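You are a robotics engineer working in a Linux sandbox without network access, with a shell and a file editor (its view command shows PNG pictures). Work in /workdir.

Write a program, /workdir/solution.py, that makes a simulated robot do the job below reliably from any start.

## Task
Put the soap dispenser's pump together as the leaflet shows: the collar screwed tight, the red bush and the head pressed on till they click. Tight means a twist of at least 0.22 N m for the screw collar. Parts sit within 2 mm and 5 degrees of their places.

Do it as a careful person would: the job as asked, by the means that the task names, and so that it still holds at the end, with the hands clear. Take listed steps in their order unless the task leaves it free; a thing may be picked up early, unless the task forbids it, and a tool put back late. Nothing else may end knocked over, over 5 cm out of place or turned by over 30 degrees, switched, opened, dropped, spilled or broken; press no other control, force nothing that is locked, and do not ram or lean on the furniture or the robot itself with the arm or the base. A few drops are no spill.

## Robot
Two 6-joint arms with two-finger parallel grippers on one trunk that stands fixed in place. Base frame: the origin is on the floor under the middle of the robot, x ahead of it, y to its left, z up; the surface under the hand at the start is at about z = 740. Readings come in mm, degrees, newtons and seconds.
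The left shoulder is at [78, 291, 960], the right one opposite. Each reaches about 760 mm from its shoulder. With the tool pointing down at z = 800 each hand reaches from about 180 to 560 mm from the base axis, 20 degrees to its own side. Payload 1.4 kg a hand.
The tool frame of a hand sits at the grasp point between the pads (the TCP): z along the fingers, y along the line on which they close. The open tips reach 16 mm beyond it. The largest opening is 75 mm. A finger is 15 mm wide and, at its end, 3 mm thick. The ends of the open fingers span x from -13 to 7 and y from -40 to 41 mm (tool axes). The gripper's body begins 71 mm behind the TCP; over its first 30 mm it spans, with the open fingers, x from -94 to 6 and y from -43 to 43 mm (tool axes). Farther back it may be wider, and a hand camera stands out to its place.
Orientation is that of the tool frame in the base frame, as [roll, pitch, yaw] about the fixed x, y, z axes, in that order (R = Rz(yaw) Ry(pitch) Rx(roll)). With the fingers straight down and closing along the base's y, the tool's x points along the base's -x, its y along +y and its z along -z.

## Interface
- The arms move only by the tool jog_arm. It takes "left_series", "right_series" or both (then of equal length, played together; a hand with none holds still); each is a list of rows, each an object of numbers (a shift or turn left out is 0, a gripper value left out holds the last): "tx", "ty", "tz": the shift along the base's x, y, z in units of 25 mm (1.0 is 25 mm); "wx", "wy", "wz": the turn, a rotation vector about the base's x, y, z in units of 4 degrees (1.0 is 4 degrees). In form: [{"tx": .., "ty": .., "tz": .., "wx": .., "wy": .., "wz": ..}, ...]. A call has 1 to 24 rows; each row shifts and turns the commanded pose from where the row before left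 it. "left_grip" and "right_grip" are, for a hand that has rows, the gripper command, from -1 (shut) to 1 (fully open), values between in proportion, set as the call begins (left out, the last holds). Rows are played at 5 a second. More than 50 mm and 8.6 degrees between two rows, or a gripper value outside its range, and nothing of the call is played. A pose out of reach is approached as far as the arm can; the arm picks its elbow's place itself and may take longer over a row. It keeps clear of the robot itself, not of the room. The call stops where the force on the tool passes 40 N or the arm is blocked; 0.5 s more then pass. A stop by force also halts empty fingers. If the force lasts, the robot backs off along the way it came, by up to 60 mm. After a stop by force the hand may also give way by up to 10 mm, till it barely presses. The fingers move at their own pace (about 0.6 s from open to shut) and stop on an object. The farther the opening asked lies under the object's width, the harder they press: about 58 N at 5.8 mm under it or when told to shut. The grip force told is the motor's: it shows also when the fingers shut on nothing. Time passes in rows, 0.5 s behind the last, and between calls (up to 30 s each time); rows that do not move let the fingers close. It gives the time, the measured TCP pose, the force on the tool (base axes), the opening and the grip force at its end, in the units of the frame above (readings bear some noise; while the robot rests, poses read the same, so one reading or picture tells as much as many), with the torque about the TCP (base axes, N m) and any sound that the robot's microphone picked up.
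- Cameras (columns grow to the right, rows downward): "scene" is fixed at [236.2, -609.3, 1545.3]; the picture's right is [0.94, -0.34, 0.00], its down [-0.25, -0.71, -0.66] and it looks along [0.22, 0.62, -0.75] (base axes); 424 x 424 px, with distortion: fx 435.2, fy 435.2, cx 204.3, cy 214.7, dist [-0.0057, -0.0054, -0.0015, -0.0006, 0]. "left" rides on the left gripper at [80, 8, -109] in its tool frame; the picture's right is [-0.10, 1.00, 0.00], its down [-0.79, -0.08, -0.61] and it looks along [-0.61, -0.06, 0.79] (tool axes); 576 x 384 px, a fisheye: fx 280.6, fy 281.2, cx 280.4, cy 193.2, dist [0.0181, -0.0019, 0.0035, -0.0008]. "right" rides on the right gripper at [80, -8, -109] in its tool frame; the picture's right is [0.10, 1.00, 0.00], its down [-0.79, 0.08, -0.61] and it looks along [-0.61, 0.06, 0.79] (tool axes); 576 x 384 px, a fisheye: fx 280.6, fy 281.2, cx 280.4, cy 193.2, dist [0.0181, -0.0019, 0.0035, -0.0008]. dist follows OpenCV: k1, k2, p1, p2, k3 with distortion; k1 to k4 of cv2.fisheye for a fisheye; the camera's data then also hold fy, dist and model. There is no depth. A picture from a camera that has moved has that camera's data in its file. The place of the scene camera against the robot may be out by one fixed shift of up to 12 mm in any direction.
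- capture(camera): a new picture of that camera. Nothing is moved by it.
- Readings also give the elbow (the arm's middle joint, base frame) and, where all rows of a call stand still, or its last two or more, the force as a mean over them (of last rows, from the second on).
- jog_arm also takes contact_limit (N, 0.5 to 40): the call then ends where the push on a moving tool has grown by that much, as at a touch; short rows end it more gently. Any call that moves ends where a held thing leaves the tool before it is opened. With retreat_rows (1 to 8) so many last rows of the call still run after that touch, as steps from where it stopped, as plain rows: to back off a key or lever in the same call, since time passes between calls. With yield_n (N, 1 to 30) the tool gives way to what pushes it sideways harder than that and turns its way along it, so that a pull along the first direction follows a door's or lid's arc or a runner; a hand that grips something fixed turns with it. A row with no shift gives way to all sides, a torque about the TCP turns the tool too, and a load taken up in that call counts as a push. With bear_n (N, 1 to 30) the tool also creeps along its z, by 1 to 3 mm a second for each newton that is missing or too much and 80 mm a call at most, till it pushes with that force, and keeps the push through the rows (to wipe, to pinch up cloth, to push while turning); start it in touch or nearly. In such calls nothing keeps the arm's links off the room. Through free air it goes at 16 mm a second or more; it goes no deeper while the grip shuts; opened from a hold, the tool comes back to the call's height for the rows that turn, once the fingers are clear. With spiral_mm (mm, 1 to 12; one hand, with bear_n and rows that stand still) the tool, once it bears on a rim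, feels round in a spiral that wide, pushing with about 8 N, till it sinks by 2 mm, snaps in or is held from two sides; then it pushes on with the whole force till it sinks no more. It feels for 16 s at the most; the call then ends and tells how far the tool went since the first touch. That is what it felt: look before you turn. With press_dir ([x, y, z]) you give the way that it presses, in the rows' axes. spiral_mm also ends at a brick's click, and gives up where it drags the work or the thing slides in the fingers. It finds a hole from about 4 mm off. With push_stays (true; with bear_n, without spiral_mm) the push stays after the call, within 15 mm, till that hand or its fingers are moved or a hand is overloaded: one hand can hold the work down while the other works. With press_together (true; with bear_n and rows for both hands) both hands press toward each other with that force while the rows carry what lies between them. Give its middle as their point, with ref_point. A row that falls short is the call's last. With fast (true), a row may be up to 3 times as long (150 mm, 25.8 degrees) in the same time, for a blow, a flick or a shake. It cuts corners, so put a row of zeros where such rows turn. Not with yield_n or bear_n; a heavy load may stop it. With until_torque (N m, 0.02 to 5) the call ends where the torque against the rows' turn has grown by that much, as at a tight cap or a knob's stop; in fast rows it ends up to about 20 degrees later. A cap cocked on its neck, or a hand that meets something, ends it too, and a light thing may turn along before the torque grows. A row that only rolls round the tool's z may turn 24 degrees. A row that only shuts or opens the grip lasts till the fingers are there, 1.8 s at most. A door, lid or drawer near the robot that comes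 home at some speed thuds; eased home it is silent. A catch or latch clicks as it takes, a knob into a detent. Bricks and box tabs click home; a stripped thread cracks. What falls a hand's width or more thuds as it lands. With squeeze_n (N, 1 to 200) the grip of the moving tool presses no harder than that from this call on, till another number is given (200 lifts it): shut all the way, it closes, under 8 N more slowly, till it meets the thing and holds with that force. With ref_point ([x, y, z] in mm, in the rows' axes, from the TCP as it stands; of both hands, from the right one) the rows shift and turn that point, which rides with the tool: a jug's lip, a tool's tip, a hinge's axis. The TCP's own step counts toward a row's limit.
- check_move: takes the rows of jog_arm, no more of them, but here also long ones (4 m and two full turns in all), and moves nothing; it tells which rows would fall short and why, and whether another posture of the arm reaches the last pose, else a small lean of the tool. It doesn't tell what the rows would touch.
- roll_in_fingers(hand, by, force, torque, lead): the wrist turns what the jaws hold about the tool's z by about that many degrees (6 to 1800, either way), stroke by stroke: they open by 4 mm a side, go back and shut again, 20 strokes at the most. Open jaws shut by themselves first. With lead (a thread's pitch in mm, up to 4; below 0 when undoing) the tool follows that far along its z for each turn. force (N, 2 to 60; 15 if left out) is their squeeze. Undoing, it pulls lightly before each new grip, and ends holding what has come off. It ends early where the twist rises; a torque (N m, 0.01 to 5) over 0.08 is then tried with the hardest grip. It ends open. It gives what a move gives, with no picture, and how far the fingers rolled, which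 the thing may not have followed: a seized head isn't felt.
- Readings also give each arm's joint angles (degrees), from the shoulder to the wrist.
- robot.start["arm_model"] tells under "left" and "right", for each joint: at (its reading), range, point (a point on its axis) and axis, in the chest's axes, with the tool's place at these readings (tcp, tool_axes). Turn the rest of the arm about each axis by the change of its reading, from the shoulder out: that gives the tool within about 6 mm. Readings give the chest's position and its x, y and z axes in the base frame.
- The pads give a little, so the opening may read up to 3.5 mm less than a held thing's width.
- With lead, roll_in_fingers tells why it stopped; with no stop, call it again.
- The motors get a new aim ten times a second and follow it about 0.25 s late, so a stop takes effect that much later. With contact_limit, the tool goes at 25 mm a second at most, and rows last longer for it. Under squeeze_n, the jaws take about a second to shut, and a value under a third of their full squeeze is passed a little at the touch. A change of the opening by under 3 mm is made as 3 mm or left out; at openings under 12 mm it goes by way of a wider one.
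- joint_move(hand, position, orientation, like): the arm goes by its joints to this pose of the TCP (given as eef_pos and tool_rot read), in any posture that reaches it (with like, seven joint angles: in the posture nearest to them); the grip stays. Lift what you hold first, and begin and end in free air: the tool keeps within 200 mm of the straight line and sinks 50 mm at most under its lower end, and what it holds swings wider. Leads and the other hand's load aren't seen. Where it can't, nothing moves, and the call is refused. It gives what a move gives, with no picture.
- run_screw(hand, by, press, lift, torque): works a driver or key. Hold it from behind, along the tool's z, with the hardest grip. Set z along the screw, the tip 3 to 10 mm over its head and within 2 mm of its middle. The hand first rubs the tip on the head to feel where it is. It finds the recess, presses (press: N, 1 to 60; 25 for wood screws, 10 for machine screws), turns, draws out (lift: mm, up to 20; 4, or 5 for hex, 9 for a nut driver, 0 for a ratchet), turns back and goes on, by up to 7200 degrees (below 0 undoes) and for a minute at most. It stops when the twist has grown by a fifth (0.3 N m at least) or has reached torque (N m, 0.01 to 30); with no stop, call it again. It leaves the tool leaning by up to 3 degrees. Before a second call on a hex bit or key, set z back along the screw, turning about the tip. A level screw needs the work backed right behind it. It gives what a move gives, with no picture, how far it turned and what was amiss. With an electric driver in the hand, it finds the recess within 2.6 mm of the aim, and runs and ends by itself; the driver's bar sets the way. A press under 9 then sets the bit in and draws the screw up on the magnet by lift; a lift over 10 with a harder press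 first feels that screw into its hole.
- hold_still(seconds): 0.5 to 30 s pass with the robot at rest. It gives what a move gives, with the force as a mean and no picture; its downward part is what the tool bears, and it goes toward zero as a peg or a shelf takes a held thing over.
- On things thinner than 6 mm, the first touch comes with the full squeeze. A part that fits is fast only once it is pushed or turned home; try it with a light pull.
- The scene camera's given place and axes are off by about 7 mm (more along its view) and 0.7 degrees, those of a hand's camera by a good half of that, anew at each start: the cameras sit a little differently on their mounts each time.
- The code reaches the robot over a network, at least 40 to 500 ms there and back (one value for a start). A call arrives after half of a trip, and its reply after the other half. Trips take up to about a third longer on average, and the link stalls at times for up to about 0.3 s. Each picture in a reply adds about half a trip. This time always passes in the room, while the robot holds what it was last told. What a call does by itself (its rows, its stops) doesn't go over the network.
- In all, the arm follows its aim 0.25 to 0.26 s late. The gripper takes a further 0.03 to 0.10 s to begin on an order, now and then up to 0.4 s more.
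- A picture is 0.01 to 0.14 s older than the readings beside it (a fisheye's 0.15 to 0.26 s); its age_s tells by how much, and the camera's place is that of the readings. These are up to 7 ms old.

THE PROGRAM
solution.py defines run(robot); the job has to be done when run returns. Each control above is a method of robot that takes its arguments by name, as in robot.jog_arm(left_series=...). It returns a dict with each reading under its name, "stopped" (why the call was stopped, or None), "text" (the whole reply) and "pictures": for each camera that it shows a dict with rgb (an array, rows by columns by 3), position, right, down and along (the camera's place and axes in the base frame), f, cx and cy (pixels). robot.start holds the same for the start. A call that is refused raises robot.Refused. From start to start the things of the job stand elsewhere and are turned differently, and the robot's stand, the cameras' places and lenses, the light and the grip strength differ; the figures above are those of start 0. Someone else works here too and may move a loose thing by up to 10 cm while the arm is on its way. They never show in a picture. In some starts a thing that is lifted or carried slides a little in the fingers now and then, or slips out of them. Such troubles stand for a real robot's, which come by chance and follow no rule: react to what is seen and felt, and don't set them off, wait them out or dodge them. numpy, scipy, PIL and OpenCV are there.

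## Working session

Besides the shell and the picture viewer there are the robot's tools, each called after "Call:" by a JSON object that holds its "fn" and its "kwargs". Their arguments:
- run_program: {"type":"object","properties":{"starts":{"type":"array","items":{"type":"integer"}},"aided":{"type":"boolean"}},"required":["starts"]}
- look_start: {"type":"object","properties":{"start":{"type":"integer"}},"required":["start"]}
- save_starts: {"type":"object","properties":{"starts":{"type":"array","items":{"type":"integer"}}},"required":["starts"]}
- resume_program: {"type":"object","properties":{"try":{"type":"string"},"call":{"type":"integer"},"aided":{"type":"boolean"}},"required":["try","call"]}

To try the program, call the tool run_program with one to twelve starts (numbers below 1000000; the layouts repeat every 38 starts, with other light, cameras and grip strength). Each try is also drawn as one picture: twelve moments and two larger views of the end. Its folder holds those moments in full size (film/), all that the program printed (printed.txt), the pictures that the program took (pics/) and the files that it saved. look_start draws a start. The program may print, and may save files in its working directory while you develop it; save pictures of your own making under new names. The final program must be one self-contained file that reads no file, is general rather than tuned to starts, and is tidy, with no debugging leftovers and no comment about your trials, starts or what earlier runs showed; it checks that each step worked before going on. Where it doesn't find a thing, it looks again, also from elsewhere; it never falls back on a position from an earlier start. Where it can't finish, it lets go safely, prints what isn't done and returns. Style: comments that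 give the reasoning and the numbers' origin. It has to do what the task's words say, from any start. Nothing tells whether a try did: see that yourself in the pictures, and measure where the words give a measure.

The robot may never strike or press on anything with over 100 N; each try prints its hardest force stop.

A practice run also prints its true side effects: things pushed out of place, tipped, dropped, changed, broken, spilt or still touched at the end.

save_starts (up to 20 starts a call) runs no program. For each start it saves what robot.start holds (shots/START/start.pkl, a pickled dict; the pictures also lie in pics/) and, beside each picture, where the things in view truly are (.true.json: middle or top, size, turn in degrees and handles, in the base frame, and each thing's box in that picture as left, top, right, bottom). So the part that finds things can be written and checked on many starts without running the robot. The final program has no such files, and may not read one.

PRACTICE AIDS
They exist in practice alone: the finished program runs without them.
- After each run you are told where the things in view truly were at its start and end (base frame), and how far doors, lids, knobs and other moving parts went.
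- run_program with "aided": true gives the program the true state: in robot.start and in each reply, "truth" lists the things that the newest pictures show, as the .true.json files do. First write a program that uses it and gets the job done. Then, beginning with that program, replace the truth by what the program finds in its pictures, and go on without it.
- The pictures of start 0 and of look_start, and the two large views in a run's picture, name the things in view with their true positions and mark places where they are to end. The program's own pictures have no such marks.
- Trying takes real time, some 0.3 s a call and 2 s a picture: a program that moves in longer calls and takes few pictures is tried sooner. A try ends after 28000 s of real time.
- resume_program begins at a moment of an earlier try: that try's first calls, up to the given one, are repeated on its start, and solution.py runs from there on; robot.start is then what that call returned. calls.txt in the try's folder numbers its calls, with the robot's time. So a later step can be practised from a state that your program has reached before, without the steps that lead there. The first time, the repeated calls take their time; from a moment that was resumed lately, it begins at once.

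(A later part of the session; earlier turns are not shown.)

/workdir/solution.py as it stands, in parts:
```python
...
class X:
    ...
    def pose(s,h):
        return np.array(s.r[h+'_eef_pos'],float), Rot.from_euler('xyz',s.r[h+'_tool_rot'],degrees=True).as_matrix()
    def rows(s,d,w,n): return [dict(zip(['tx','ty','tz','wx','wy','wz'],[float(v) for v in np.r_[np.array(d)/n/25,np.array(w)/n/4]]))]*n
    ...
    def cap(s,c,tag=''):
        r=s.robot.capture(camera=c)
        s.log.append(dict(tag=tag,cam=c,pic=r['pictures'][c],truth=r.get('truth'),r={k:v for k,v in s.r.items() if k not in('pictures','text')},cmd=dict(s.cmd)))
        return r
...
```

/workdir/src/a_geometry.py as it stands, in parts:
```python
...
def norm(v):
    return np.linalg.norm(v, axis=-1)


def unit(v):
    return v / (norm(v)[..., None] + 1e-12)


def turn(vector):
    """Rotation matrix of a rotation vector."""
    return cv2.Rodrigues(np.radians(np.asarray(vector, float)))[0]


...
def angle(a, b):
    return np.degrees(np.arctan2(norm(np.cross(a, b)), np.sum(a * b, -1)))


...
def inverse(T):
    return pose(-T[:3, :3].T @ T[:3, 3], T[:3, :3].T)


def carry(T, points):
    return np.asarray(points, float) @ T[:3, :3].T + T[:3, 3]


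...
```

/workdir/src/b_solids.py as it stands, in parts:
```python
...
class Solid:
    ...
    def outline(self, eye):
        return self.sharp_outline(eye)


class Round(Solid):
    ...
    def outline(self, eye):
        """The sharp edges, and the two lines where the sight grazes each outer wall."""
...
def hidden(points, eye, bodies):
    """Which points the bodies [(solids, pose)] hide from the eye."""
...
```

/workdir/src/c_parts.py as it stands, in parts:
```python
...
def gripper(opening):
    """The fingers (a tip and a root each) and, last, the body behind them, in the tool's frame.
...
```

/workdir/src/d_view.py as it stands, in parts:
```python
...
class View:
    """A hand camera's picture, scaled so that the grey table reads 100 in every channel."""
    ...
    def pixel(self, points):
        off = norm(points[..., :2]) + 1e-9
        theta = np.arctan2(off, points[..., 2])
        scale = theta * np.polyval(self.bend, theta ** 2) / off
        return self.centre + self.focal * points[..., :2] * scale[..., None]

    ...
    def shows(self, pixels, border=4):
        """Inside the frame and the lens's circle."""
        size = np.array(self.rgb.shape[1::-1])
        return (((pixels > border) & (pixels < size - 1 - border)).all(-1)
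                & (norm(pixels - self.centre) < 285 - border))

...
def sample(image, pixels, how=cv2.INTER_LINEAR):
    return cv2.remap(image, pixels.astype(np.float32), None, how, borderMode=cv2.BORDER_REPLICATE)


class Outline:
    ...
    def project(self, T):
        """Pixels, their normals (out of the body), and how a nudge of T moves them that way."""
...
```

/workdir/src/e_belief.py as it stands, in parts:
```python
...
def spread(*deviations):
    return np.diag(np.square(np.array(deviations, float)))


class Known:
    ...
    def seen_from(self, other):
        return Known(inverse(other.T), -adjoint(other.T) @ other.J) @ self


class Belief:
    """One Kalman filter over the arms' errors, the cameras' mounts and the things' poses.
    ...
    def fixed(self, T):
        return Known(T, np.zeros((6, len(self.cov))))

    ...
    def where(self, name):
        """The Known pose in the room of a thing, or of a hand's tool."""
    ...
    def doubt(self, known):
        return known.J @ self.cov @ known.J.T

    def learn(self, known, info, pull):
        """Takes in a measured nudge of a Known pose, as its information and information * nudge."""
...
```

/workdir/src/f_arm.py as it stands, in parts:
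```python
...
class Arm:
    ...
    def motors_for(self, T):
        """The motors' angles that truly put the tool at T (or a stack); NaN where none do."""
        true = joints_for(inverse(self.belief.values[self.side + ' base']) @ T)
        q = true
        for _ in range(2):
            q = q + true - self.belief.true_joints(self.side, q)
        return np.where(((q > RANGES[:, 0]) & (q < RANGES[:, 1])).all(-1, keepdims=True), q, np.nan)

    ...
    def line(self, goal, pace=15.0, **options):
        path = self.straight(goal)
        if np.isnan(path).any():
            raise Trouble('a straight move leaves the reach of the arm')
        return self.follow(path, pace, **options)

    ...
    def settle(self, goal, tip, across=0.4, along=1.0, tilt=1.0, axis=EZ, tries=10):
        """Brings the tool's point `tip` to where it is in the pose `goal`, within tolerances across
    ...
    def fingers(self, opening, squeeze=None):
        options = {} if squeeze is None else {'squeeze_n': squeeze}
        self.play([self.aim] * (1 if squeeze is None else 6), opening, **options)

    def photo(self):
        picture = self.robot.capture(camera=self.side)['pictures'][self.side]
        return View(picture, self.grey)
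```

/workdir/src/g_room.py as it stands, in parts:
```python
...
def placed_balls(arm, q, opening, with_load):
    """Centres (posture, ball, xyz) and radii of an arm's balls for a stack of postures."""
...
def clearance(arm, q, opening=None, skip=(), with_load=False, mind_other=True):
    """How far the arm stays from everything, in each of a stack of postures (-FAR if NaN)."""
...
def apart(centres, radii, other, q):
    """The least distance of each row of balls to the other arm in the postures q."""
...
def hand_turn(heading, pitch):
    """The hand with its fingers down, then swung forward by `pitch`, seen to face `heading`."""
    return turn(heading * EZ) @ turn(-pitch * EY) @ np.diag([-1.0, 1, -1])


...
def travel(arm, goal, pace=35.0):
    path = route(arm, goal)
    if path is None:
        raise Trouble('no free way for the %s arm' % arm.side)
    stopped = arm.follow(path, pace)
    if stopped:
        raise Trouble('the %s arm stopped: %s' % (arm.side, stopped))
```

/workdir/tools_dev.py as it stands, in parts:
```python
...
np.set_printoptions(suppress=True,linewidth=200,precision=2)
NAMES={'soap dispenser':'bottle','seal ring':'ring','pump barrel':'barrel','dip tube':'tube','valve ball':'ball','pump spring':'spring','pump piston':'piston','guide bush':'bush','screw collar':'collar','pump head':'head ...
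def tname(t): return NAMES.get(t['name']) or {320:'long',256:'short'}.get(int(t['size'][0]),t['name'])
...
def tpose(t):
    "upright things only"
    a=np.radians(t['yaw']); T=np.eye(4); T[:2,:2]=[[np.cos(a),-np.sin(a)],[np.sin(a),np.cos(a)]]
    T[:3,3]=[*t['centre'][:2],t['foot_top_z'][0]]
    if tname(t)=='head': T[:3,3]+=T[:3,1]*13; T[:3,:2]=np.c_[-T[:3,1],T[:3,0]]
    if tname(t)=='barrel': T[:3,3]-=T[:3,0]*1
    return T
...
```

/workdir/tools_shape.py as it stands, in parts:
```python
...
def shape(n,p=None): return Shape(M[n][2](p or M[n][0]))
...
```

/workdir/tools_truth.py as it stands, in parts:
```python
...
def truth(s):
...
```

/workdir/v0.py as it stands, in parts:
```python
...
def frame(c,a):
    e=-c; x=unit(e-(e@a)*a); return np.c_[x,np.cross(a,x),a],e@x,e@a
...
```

```bash
cd /workdir && cat > src/h_eyes.py <<'EOF'


# ======================================================================================
# Looking: pictures go into the belief.
# ======================================================================================

FIT_SLACK = spread(0.15, 0.15, 0.15, 0.2, 0.2, 0.2)


def sight_blockers(arm, camera, skip=()):
    """Everything that may stand in the way of a camera at this pose, in its frame."""
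    belief, back = arm.belief, inverse(camera)
    things = [(SHAPES[name], belief.at(name)) for name in SHAPES if name in belief.values and name not in skip]
    return [(solids, back @ T) for solids, T in things + [(gripper(arm.other.opening), arm.other.tool)]] + [
        (gripper(arm.opening), inverse(belief.values[arm.side + ' mount']))]


def learn_mount(arm, view):
    """The fingers' outline tells how the camera sits on the hand.  Only their ends are alike."""
    belief = arm.belief
    seen = belief.fixed(np.eye(4)).seen_from(belief.own(arm.side + ' mount'))
    fit = Fit(view, gripper(arm.opening), seen.T, belief.doubt(seen) + FIT_SLACK,
              trusted=lambda rows: (rows[:, 2] > -44) & (norm(rows[:, OUTWARD]) > 0) & (np.abs(rows[:, 2] + 12.9) > 0.01))
    if fit.share > 0.6:
        belief.learn(seen, fit.info / 2, fit.pull / 2)
    return fit


def fit_thing(arm, view, name):
    belief = arm.belief
    camera = belief.camera(arm.side)
    seen = belief.where(name).seen_from(camera)
    return seen, Fit(view, SHAPES[name], seen.T, belief.doubt(seen) + FIT_SLACK, sight_blockers(arm, camera.T, [name]))


def look(arm, names, view=None):
    """Takes a picture and learns from each of the named things that is found where the belief
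    has it.  Returns name: True (found), False (in sight, but not there) or None (out of sight)."""
    view, found = view or arm.photo(), {}
    for name in names:
        seen, fit = fit_thing(arm, view, name)
        found[name] = None if fit.count < 15 else bool(fit.share > 0.55 and fit.surprise < 5)
        if found[name]:
            arm.belief.learn(seen, fit.info, fit.pull)
    return found


def table_grey(picture):
    """The table's colour in this camera: the commonest near-grey where the table should be."""
    view = View(picture, (100, 100, 100))
    camera = pose(picture['position'], np.c_[picture['right'], picture['down'], picture['along']])
    spots = np.array([(x, y, TABLE) for x in range(220, 640, 8) for y in range(-450, 450, 8)])
    pixels = view.pixel(carry(inverse(camera), spots))
    # The gripper fills the lower middle of the picture.
    pixels = pixels[view.shows(pixels) & (pixels[:, 1] < 150 + 0.4 * np.abs(pixels[:, 0] - 280))]
    colours = sample(view.rgb, pixels[None])[0] + 1
    grey = np.median(colours, 0)
    for _ in range(3):
        ratio = np.log(colours / grey)
        grey = np.median(colours[(np.ptp(ratio, axis=1) < 0.12) & (np.abs(ratio.mean(1)) < 0.4)], 0)
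    return grey


def vantage(arm, points, headings, best_heading, avoid=None, distances=(150, 180, 220), dips=(15, 25, 35)):
    """A posture from which the arm's camera sees all the points past its own fingers.  `headings`
    and `dips` are directions of sight to choose from; `avoid` holds postures of the other arm."""
    middle, mount = np.mean(points, 0), arm.belief.values[arm.side + ' mount']
    options = np.array([(h, dip, d, aside, pitch) for h in headings for dip in dips for d in distances
                        for aside in (-40, -25, 0, 25, 40) for pitch in range(50 - dip, 90 - dip, 10)], float)
    turns = {key: hand_turn(*key) for key in {(h + aside, pitch) for h, _, _, aside, pitch in options}}
    tools = np.tile(np.eye(4), (len(options), 1, 1))
    tools[:, :3, :3] = [turns[h + aside, pitch] for h, _, _, aside, pitch in options]
    h, dip = np.radians(options[:, :2].T)
    sight = np.c_[np.cos(h) * np.cos(dip), np.sin(h) * np.cos(dip), -np.sin(dip)]
    tools[:, :3, 3] = middle - options[:, 2:3] * sight - tools[:, :3, :3] @ mount[:3, 3]
    q = arm.motors_for(tools)
    cost = (options[:, 2] / 10 + np.abs(options[:, 0] - best_heading) / 5 + np.abs(options[:, 1] - np.median(dips)) / 5
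            + np.abs(options[:, 3]) / 25 + np.abs(q[:, 4]) / 40)
    hand = [(gripper(arm.opening), np.eye(4))]
    for k in np.argsort(cost)[:np.isfinite(cost).sum()]:
        local = carry(inverse(tools[k]), points)
        seen = unit(carry(inverse(mount), local))
        # The picture spans 39 degrees up and down and 57 to the sides.
        if (np.abs(seen[:, :2]) > (0.75, 0.56)).any() or hidden(local, mount[:3, 3], hand).any():
            continue
        if clearance(arm, q[k:k + 1], mind_other=avoid is None)[0] < 16:
            continue
        if avoid is None or apart(*placed_balls(arm, q[k:k + 1], arm.opening, False), arm.other, avoid)[0] > 22:
            return q[k]
    return None
EOF
cat > dev_hooks.py <<'EOF'


# ---------------------------------------------------------------- development hooks
import os, pickle, time, sys
np.set_printoptions(suppress=True, linewidth=200, precision=2)
LOG = open('log.txt', 'w', buffering=1)
def log(*a): print(*a, file=LOG)
NAMES={'soap dispenser':'bottle','seal ring':'ring','pump barrel':'barrel','dip tube':'tube','valve ball':'ball','pump spring':'spring','pump piston':'piston','guide bush':'bush','screw collar':'collar','pump head':'head','leaflet':'leaflet'}
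def tname(t): return NAMES.get(t['name']) or {320:'long',256:'short'}.get(int(t['size'][0]),t['name'])
HALF=dict(bottle=71,ring=5,barrel=40,tube=35,ball=6,spring=18,piston=33.5,bush=7.5,collar=11.4,head=13,long=37,short=31,leaflet=133)
def tpose(t):
    n=tname(t); T=pose([*t['centre'][:2],t['foot_top_z'][0]],turn(t['yaw']*EZ))
    if n=='head': T=T@pose([0,13,0],turn(-90*EZ))
    if n=='leaflet': T=T@pose([0,-96,0],turn(90*EZ))
    return T
class Spy:
    def __init__(s,robot): s.robot=robot; s.start=robot.start; s.Refused=robot.Refused; s.calls=0; s.truth={}; s.pics=0; s.t0=time.time(); s.take(robot.start)
    def take(s,r):
        for t in r.get('truth') or []: s.truth[tname(t)]=t
    def __getattr__(s,n):
        def call(**k):
            r=getattr(s.robot,n)(**k); s.calls+=1; s.take(r)
            if n=='capture': s.pics+=1; s.last_pic=r['pictures'][k['camera']]
            elif r.get('stopped') or r.get('sound') or 'click' in r['text'] or n!='jog_arm': log('   !',s.calls,n,r.get('stopped'),'|',' / '.join(l for l in r['text'].split('\n') if not l.startswith(('left_','right_','chest','t:','truth')))[:400])
            return r
        return call
SPY=[None]; SHOTS=[]
def picture(view,marks,tag,crop=25,size=420):
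    im=(255*np.clip(view.rgb[:,:,::-1]/200,0,1)**.75).astype(np.uint8); lo=np.zeros(2,int)
    marks=[m for m in marks if len(m[0])]
    if crop is not None and marks:
        U=np.vstack([m[0] for m in marks if m[2]] or [m[0] for m in marks]); lo=np.maximum(U.min(0)-crop,0).astype(int); hi=(U.max(0)+crop).astype(int); im=im[lo[1]:hi[1],lo[0]:hi[0]]
    z=size/max(im.shape[:2]); im=cv2.resize(im,None,fx=z,fy=z,interpolation=cv2.INTER_CUBIC)
    for U,c,_ in marks:
        for u in (U-lo+.5)*z-.5: cv2.circle(im,(int(round(u[0])),int(round(u[1]))),0,c,-1)
    im=np.ascontiguousarray(im[::-1,::-1]); cv2.putText(im,tag,(2,12),cv2.FONT_HERSHEY_SIMPLEX,.42,(0,255,255),1,cv2.LINE_AA)
    os.makedirs('ov',exist_ok=True); cv2.imwrite('ov/%03d.jpg'%SPY[0].pics,im,[cv2.IMWRITE_JPEG_QUALITY,92])
_fit_thing=fit_thing; _look=look; MARKS=[]
def fit_thing(arm,view,name):
    seen,f=_fit_thing(arm,view,name); ok=f.count>0
    log('      fit',name,f.count,'share %.2f surprise %.1f'%(f.share,f.surprise),gap(seen.T,f.T))
    if ok:
        u=f.outline.project(f.T)[0]; main=name not in('long','short','leaflet','bottle')
        MARKS.extend([(u[f.found>.5],(0,255,0),main),(u[f.found<=.5],(0,0,255),main)])
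    return seen,f
def look(arm,names,view=None):
    view=view or arm.photo(); MARKS.clear(); b=arm.belief
    log('   look #%d'%SPY[0].pics,arm.side,'call',SPY[0].calls)
    r=_look(arm,names,view); picture(view,MARKS,'%d %s %s'%(SPY[0].pics,arm.side,','.join(names)))
    pickle.dump(dict(pic=SPY[0].last_pic,grey=arm.grey,side=arm.side,names=names,camera=b.camera(arm.side).T,things={n:b.at(n) for n in SHAPES if n in b.values},tools={a.side:(a.tool,a.opening) for a in (arm,arm.other)},truth=dict(SPY[0].truth)),open('ov/%03d.pkl'%SPY[0].pics,'wb'))
    return r
def compare(b,names):
    for n in names:
        t=SPY[0].truth.get(n)
        if t and n in b.values:
            T=b.at(n); log('      %-7s belief'%n,carry(T,[13*(n=='head'),0,HALF[n]]),'tilt %.1f'%angle(T[:3,2],EZ),'sd',np.sqrt(np.diag(b.doubt(b.where(n))))[:3],'truth',t['centre'],t['tilt'],t['foot_top_z'])
EOF
cat > build.py <<'EOF'
import sys,glob
s=''.join(open(f).read() for f in sorted(glob.glob('/workdir/src/*.py')))
for f in sys.argv[1:]: s+=open(f).read()
open('/workdir/solution.py','w').write(s); compile(s,'solution.py','exec'); print(len(s.split('\n')),'lines')
EOF
cat > exp1.py <<'EOF'

def setup(robot):
    robot=SPY[0]=Spy(robot); b=Belief(SHAPES); arms={s:Arm(s,robot,b) for s in SIDES}
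    arms['left'].other,arms['right'].other=arms['right'],arms['left']
    for s,a in arms.items():
        a.grey=table_grey(robot.start['pictures'][s]); f=learn_mount(a,View(robot.start['pictures'][s],a.grey)); log('mount',f.count,f.share,f.surprise)
    def from_truth():
        for n,t in robot.truth.items():
            if n in SHAPES and n not in b.values and t['tilt']<3: b.put(n,tpose(t),spread(.6,.6,.1,.1,.1,.5) if n not in('piston','tube') else spread(.6,.6,.3,1,1,1))
    from_truth()
    for s,a in arms.items(): travel(a,HOME[s])
    for s,a in arms.items():
        k=1 if s=='left' else -1
        for p,hd,pt in (((300,300,1010),0,15),((330,130,990),-40,25),((400,430,980),-50,20),((330,200,980),25,25)):
            travel(a,a.motors_for(pose([p[0],k*p[1],p[2]],hand_turn(k*hd,pt)))); v=a.photo(); from_truth(); learn_mount(a,v)
            look(a,[n for n in('long','short','bottle','collar','ring','bush','head','ball','barrel') if n in b.values],v)
        travel(a,HOME[s])
    for s in SIDES: log(s,gap(pose(SHOULDERS[s]),b.values[s+' base']),b.values[s+' joints'],gap(MOUNTS[s],b.values[s+' mount']))
    return robot,b,arms
def run(robot):
    robot,b,arms=setup(robot); log('time',time.time()-robot.t0,robot.calls)
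    a=arms['left']; goal=pose([320,20,900],hand_turn(-45,15)); rng=np.random.default_rng(0)
    log(robot.check_move(left_series=[{'tx':-4,'tz':-6},{'tx':20}])['text'])
    travel(a,a.motors_for(pose([330,150,1000],hand_turn(-30,15))))
    for i in range(12):
        G=pose([330+rng.normal()*5,150+rng.normal()*5,930+rng.normal()*5],hand_turn(-30,15)); a.line(G); c=robot.calls; e0=(a.tool-G)[:3,3]
        ok=a.settle(G,np.array([0,0,15.]),.3,.8,.7); log('settle',e0,ok,robot.calls-c,gap(a.tool,G),a.bias)
    log('time',time.time()-robot.t0,robot.calls)
EOF
python3 build.py dev_hooks.py exp1.py
```

```text
1173 lines
```

Call:
{"fn": "run_program", "kwargs": {"starts": [4], "aided": true}}

```text
start 4: the program ran to its end; ended at 113 s after 82 calls; force stops 0; side effects: none; picture: runs/012_start4/film.png
truly, at the start (base frame, mm): soap dispenser middle [516.0, -29.0, 811.0], turned 96.0 degrees; seal ring middle [569.0, -213.0, 745.0], turned 28.0 degrees; pump barrel middle [554.0, 174.0, 780.0], turned 119.0 degrees; dip tube middle [448.0, -413.0, 789.0], turned -83.0 degrees; valve ball middle [354.0, 80.0, 746.0], turned 103.0 degrees; pump spring middle [379.0, -86.0, 758.0], turned -132.0 degrees; pump piston middle [441.0, -350.0, 785.0], turned -83.0 degrees; guide bush middle [436.0, 31.0, 747.0], turned 68.0 degrees; screw collar middle [559.0, -126.0, 751.0], turned -116.0 degrees; pump head middle [478.0, 106.0, 765.0], turned 52.0 degrees; drying board middle [434.0, -286.0, 777.0], turned -83.0 degrees; drying board middle [436.0, 173.0, 771.0], turned -88.0 degrees
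truly, at the end (base frame, mm): soap dispenser middle [516.0, -29.0, 811.0], turned 96.0 degrees; seal ring middle [569.0, -213.0, 745.0], turned 28.0 degrees; pump barrel middle [554.0, 174.0, 780.0], turned 119.0 degrees; dip tube middle [448.0, -413.0, 789.0], turned -83.0 degrees; valve ball middle [354.0, 80.0, 746.0], turned 103.0 degrees; pump spring middle [379.0, -86.0, 758.0], turned -132.0 degrees; pump piston middle [441.0, -350.0, 785.0], turned -83.0 degrees; guide bush middle [436.0, 31.0, 747.0], turned 68.0 degrees; screw collar middle [559.0, -126.0, 751.0], turned -116.0 degrees; pump head middle [478.0, 106.0, 765.0], turned 52.0 degrees; drying board middle [436.0, 173.0, 771.0], turned -88.0 degrees; drying board middle [434.0, -286.0, 777.0], turned -83.0 degrees
```

```bash
cd /workdir; ls; cat runs/012_start4/log.txt | head -120; wc -l src/*.py dev_hooks.py exp1.py
```

```text
build.py
dev_hooks.py
exp1.py
pics
runs
shots
solution.py
src
start0
tmp
tools_dev.py
tools_mont.py
tools_plot.py
tools_shape.py
tools_truth.py
v0.py
x0.py
mount 200 0.8584707965718797 2.2803642497645487
mount 208 0.8477481611706033 1.5772634251518507
   look #1 left call 4
      fit long 175 share 0.81 surprise 0.5 [ 3.11  4.51  2.39  0.72 -0.16 -0.57]
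      fit short 463 share 0.80 surprise 1.6 [-0.76 -4.75 -0.31  0.08  0.09  0.34]
      fit bottle 234 share 0.70 surprise 1.3 [-1.04 -0.03  0.06  0.05 -0.04 -0.02]
      fit collar 27 share 0.83 surprise 0.9 [ 0.18  0.46  0.24  0.03  0.   -0.01]
      fit ring 43 share 0.75 surprise 0.8 [ 0.02  0.21 -0.27  0.1   0.04  0.01]
      fit bush 38 share 0.82 surprise 0.6 [ 0.37  0.17 -0.04 -0.03  0.01 -0.01]
      fit head 62 share 0.77 surprise 0.6 [-0.23  0.09 -0.03  0.03 -0.09 -0.14]
      fit ball 11 share 0.86 surprise 0.3 [ 0.09 -0.2  -0.02 -0.    0.   -0.01]
      fit barrel 71 share 0.79 surprise 1.0 [-0.22 -0.59  0.15 -0.05  0.05 -0.03]
   look #2 left call 6
      fit long 289 share 0.76 surprise 2.1 [ 5.68 -0.92  6.1  -0.26 -0.88 -0.12]
      fit short 345 share 0.83 surprise 2.2 [-0.95 -0.47  0.58 -0.2   0.37  0.13]
      fit bottle 289 share 0.70 surprise 1.0 [-0.26 -0.36 -0.1  -0.01  0.1  -0.  ]
      fit collar 43 share 0.81 surprise 0.7 [ 0.07  0.29  0.09 -0.07  0.    0.  ]
      fit ring 52 share 0.76 surprise 0.5 [-0.16  0.03 -0.1   0.05  0.01 -0.01]
      fit bush 51 share 0.79 surprise 0.8 [ 0.06  0.3  -0.05 -0.03  0.01  0.  ]
      fit head 84 share 0.74 surprise 0.7 [-0.11  0.07 -0.04 -0.   -0.09 -0.22]
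      fit ball 14 share 0.86 surprise 0.2 [ 0.14  0.08 -0.01 -0.    0.   -0.  ]
      fit barrel 122 share 0.79 surprise 1.7 [ 0.39  0.18 -0.06 -0.22  0.18  0.02]
   look #3 left call 8
      fit long 30 share 0.74 surprise 0.1 [-0.15  0.23 -0.2   0.01  0.01  0.  ]
      fit short 370 share 0.77 surprise 4.1 [ 1.07  2.53 -1.22  0.2  -0.36 -0.33]
      fit bottle 44 share 0.47 surprise 0.5 [-0.05  0.19  0.08  0.   -0.   -0.02]
      fit collar 0 share 0.00 surprise inf [0. 0. 0. 0. 0. 0.]
      fit ring 0 share 0.00 surprise inf [0. 0. 0. 0. 0. 0.]
      fit bush 17 share 0.57 surprise 0.2 [-0.03  0.03  0.01  0.01 -0.02 -0.  ]
      fit head 29 share 0.62 surprise 0.6 [-0.12 -0.16 -0.07  0.02 -0.    0.06]
      fit ball 9 share 0.86 surprise 0.8 [-0.18  0.48  0.08  0.01 -0.01  0.02]
      fit barrel 100 share 0.80 surprise 1.3 [ 0.2  -0.29  0.29 -0.22 -0.13  0.01]
   look #4 left call 10
      fit long 0 share 0.00 surprise inf [0. 0. 0. 0. 0. 0.]
      fit short 533 share 0.83 surprise 1.7 [-1.41 -0.6  -0.93  0.01  0.14  0.18]
      fit bottle 299 share 0.73 surprise 0.6 [-0.07 -0.19 -0.01  0.05 -0.05  0.01]
      fit collar 72 share 0.84 surprise 0.4 [ 0.01 -0.    0.12  0.04 -0.01 -0.  ]
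      fit ring 0 share 0.00 surprise inf [0. 0. 0. 0. 0. 0.]
      fit bush 53 share 0.81 surprise 0.2 [ 0.05  0.   -0.   -0.04 -0.   -0.  ]
      fit head 86 share 0.78 surprise 0.6 [-0.03  0.13  0.02 -0.02 -0.06 -0.01]
      fit ball 0 share 0.00 surprise inf [0. 0. 0. 0. 0. 0.]
      fit barrel 118 share 0.79 surprise 1.1 [ 0.01  0.04 -0.1   0.01  0.22 -0.  ]
   look #5 right call 13
      fit long 575 share 0.76 surprise 2.1 [-16.95  -9.79  -9.06  -0.81   3.56  -1.1 ]
      fit short 255 share 0.78 surprise 3.3 [ 0.41  2.19 -1.51 -0.48 -0.19 -0.29]
      fit bottle 247 share 0.67 surprise 1.9 [ 0.01  0.21 -0.4   0.43 -0.01 -0.  ]
      fit collar 76 share 0.81 surprise 1.5 [ 0.35 -0.04 -0.34 -0.09 -0.05 -0.01]
      fit ring 63 share 0.74 surprise 2.3 [-0.49 -0.76 -0.31  0.09  0.13 -0.01]
      fit bush 40 share 0.75 surprise 0.7 [ 0.07 -0.18  0.04  0.01 -0.02 -0.01]
      fit head 61 share 0.73 surprise 1.0 [ 0.22  0.05 -0.13 -0.    0.11 -0.08]
      fit ball 9 share 0.85 surprise 0.6 [ 0.36 -0.17  0.08  0.02 -0.   -0.01]
      fit barrel 75 share 0.77 surprise 1.4 [-0.09 -0.06 -0.21  0.15 -0.24 -0.01]
   look #6 right call 15
      fit long 118 share 0.82 surprise 2.4 [ 5.22 -0.99 -1.32 -0.28 -0.37 -0.14]
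      fit short 337 share 0.77 surprise 1.3 [ 0.    0.21  0.86 -0.11  0.05 -0.03]
      fit bottle 304 share 0.66 surprise 1.7 [ 0.46 -0.07 -0.11  0.22 -0.05  0.03]
      fit collar 95 share 0.75 surprise 1.3 [-0.35 -0.18 -0.05 -0.09 -0.05  0.02]
      fit ring 75 share 0.74 surprise 1.0 [ 0.21  0.18 -0.3   0.08  0.1   0.02]
      fit bush 48 share 0.76 surprise 0.7 [-0.04 -0.16 -0.09 -0.01 -0.05 -0.  ]
      fit head 72 share 0.75 surprise 0.7 [ 0.09  0.01 -0.11  0.04  0.08 -0.09]
      fit ball 12 share 0.86 surprise 0.4 [ 0.26 -0.04  0.04  0.    0.   -0.01]
      fit barrel 86 share 0.68 surprise 1.5 [-0.3  -0.19 -0.27  0.07 -0.11 -0.02]
   look #7 right call 17
      fit long 521 share 0.70 surprise 2.6 [-1.51  3.72  1.58  0.56  0.02  0.13]
      fit short 131 share 0.69 surprise 1.2 [ 0.07  0.53 -0.04 -0.13 -0.   -0.08]
      fit bottle 71 share 0.60 surprise 1.7 [ 0.11  0.31 -0.13 -0.22  0.06  0.02]
      fit collar 70 share 0.81 surprise 0.2 [-0.01  0.03 -0.02 -0.02  0.03 -0.  ]
      fit ring 66 share 0.73 surprise 1.9 [ 0.19 -0.52 -0.22  0.01  0.1  -0.  ]
      fit bush 33 share 0.70 surprise 0.2 [-0.    0.06  0.01  0.   -0.02  0.  ]
      fit head 0 share 0.00 surprise inf [0. 0. 0. 0. 0. 0.]
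      fit ball 0 share 0.00 surprise inf [0. 0. 0. 0. 0. 0.]
      fit barrel 0 share 0.00 surprise inf [0. 0. 0. 0. 0. 0.]
   look #8 right call 19
      fit long 553 share 0.80 surprise 1.9 [-0.03 -1.1  -0.18  0.13  0.14  0.1 ]
      fit short 103 share 0.78 surprise 0.9 [-0.01  0.19  0.11 -0.13  0.01 -0.05]
      fit bottle 315 share 0.69 surprise 1.4 [ 0.33 -0.18 -0.11  0.03  0.03  0.01]
      fit collar 93 share 0.81 surprise 0.5 [-0.04 -0.03 -0.03 -0.07 -0.07  0.  ]
      fit ring 71 share 0.66 surprise 0.4 [-0.05 -0.02 -0.07  0.02  0.01 -0.  ]
      fit bush 50 share 0.80 surprise 0.4 [-0.   -0.09 -0.02 -0.01 -0.04 -0.  ]
      fit head 47 share 0.79 surprise 0.8 [-0.04 -0.04 -0.08  0.02  0.09 -0.13]
      fit ball 0 share 0.00 surprise inf [0. 0. 0. 0. 0. 0.]
      fit barrel 33 share 0.72 surprise 0.5 [-0.06 -0.04 -0.1  -0.04 -0.03 -0.01]
left [ 4.93  2.34  0.88  0.05 -1.24 -0.02] [-0.09  0.92  0.06  1.4  -0.19 -0.1  -0.11  0.11 -0.22 -0.05 -0.   -0.   -0.   -0.    0.    0.  ] [ 0.07  1.51 -0.22 -0.19  0.55 -0.62]
right [-7.92  1.87  3.65  0.21 -0.17  0.25] [ 1.    0.63 -0.53 -1.65  3.39 -1.05  0.04 -0.   -0.18  0.02 -0.    0.   -0.   -0.    0.   -0.  ] [ 2.9  -1.66  0.38  0.02 -0.12 -0.2 ]
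time 22.438146352767944 20
   ! 21 check_move None | left hand would fall short: row 1, 2 (row 1: the arm would meet the robot's body; short by 35.0 mm and 0.0 degrees; no clear posture reaches the last pose from here)
left hand would fall short: row 1, 2 (row 1: the arm would meet the robot's body; short by 35.0 mm and 0.0 degrees; no clear posture reaches the last pose from here)
settle [-0.15 -1.54 -0.89] True 8 [ 0.02  0.02 -0.39 -0.07 -0.37 -1.97] [-0.04 -0.14 -0.16  0.11 -0.14 -0.02]
settle [0.96 0.02 0.66] False 10 [ 0.54  0.03  0.44 -0.   -0.22  0.25] [-0.07  0.12 -0.01 -0.05 -0.11 -0.13]
settle [-0.26  0.11 -0.1 ] True 1 [ 0.05  0.03  0.02  0.05 -0.07 -0.11] [-0.08  0.12  0.02 -0.07 -0.07 -0.15]
settle [-0.99  1.13 -0.49] True 4 [-0.23 -0.01 -0.15 -0.02  0.14  0.46] [-0.13  0.16 -0.05 -0.2  -0.15 -0.06]
settle [ 0.77  0.57 -2.06] True 2 [0.08 0.14 0.1  0.17 0.02 1.25] [-0.13  0.05 -0.04 -0.1  -0.17 -0.11]
settle [-0.55 -1.23 -0.13] True 1 [ 0.18  0.05 -0.1   0.14  0.12 -1.72] [-0.03  0.06 -0.07 -0.07 -0.09 -0.05]
settle [ 0.49 -0.28  0.08] True 1 [ 0.26  0.01  0.03  0.04 -0.14 -0.04] [-0.01  0.06 -0.   -0.1  -0.09 -0.04]
settle [ 0.24  0.17 -0.61] True 0 [-0.04 -0.27 -0.62 -0.15 -0.13  0.01] [-0.01 -0.    0.01 -0.11 -0.09 -0.06]
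settle [ 0.77 -0.42 -0.5 ] True 8 [ 0.12  0.    0.14 -0.03 -0.37 -0.05] [-0.04 -0.02  0.15 -0.31 -0.14  0.01]
settle [ 2.67  0.83 -0.75] False 10 [ 0.3  -0.25 -0.1  -1.06  0.33 -1.04] [-0.15 -0.1   0.05 -0.09 -0.14  0.  ]
settle [0.61 0.43 0.77] True 2 [ 0.07 -0.12  0.11 -0.03 -0.05  0.75] [-0.16 -0.07  0.08 -0.08 -0.16 -0.13]
settle [-0.69 -0.49  0.91] True 1 [ 0.05  0.2   0.05  0.01  0.07 -0.57] [-0.11 -0.03  0.06 -0.06 -0.12  0.02]
time 48.2200653553009 82
   79 src/a_geometry.py
  152 src/b_solids.py
   64 src/c_parts.py
  194 src/d_view.py
  198 src/e_belief.py
  162 src/f_arm.py
  149 src/g_room.py
   90 src/h_eyes.py
   56 dev_hooks.py
   28 exp1.py
 1172 total
```

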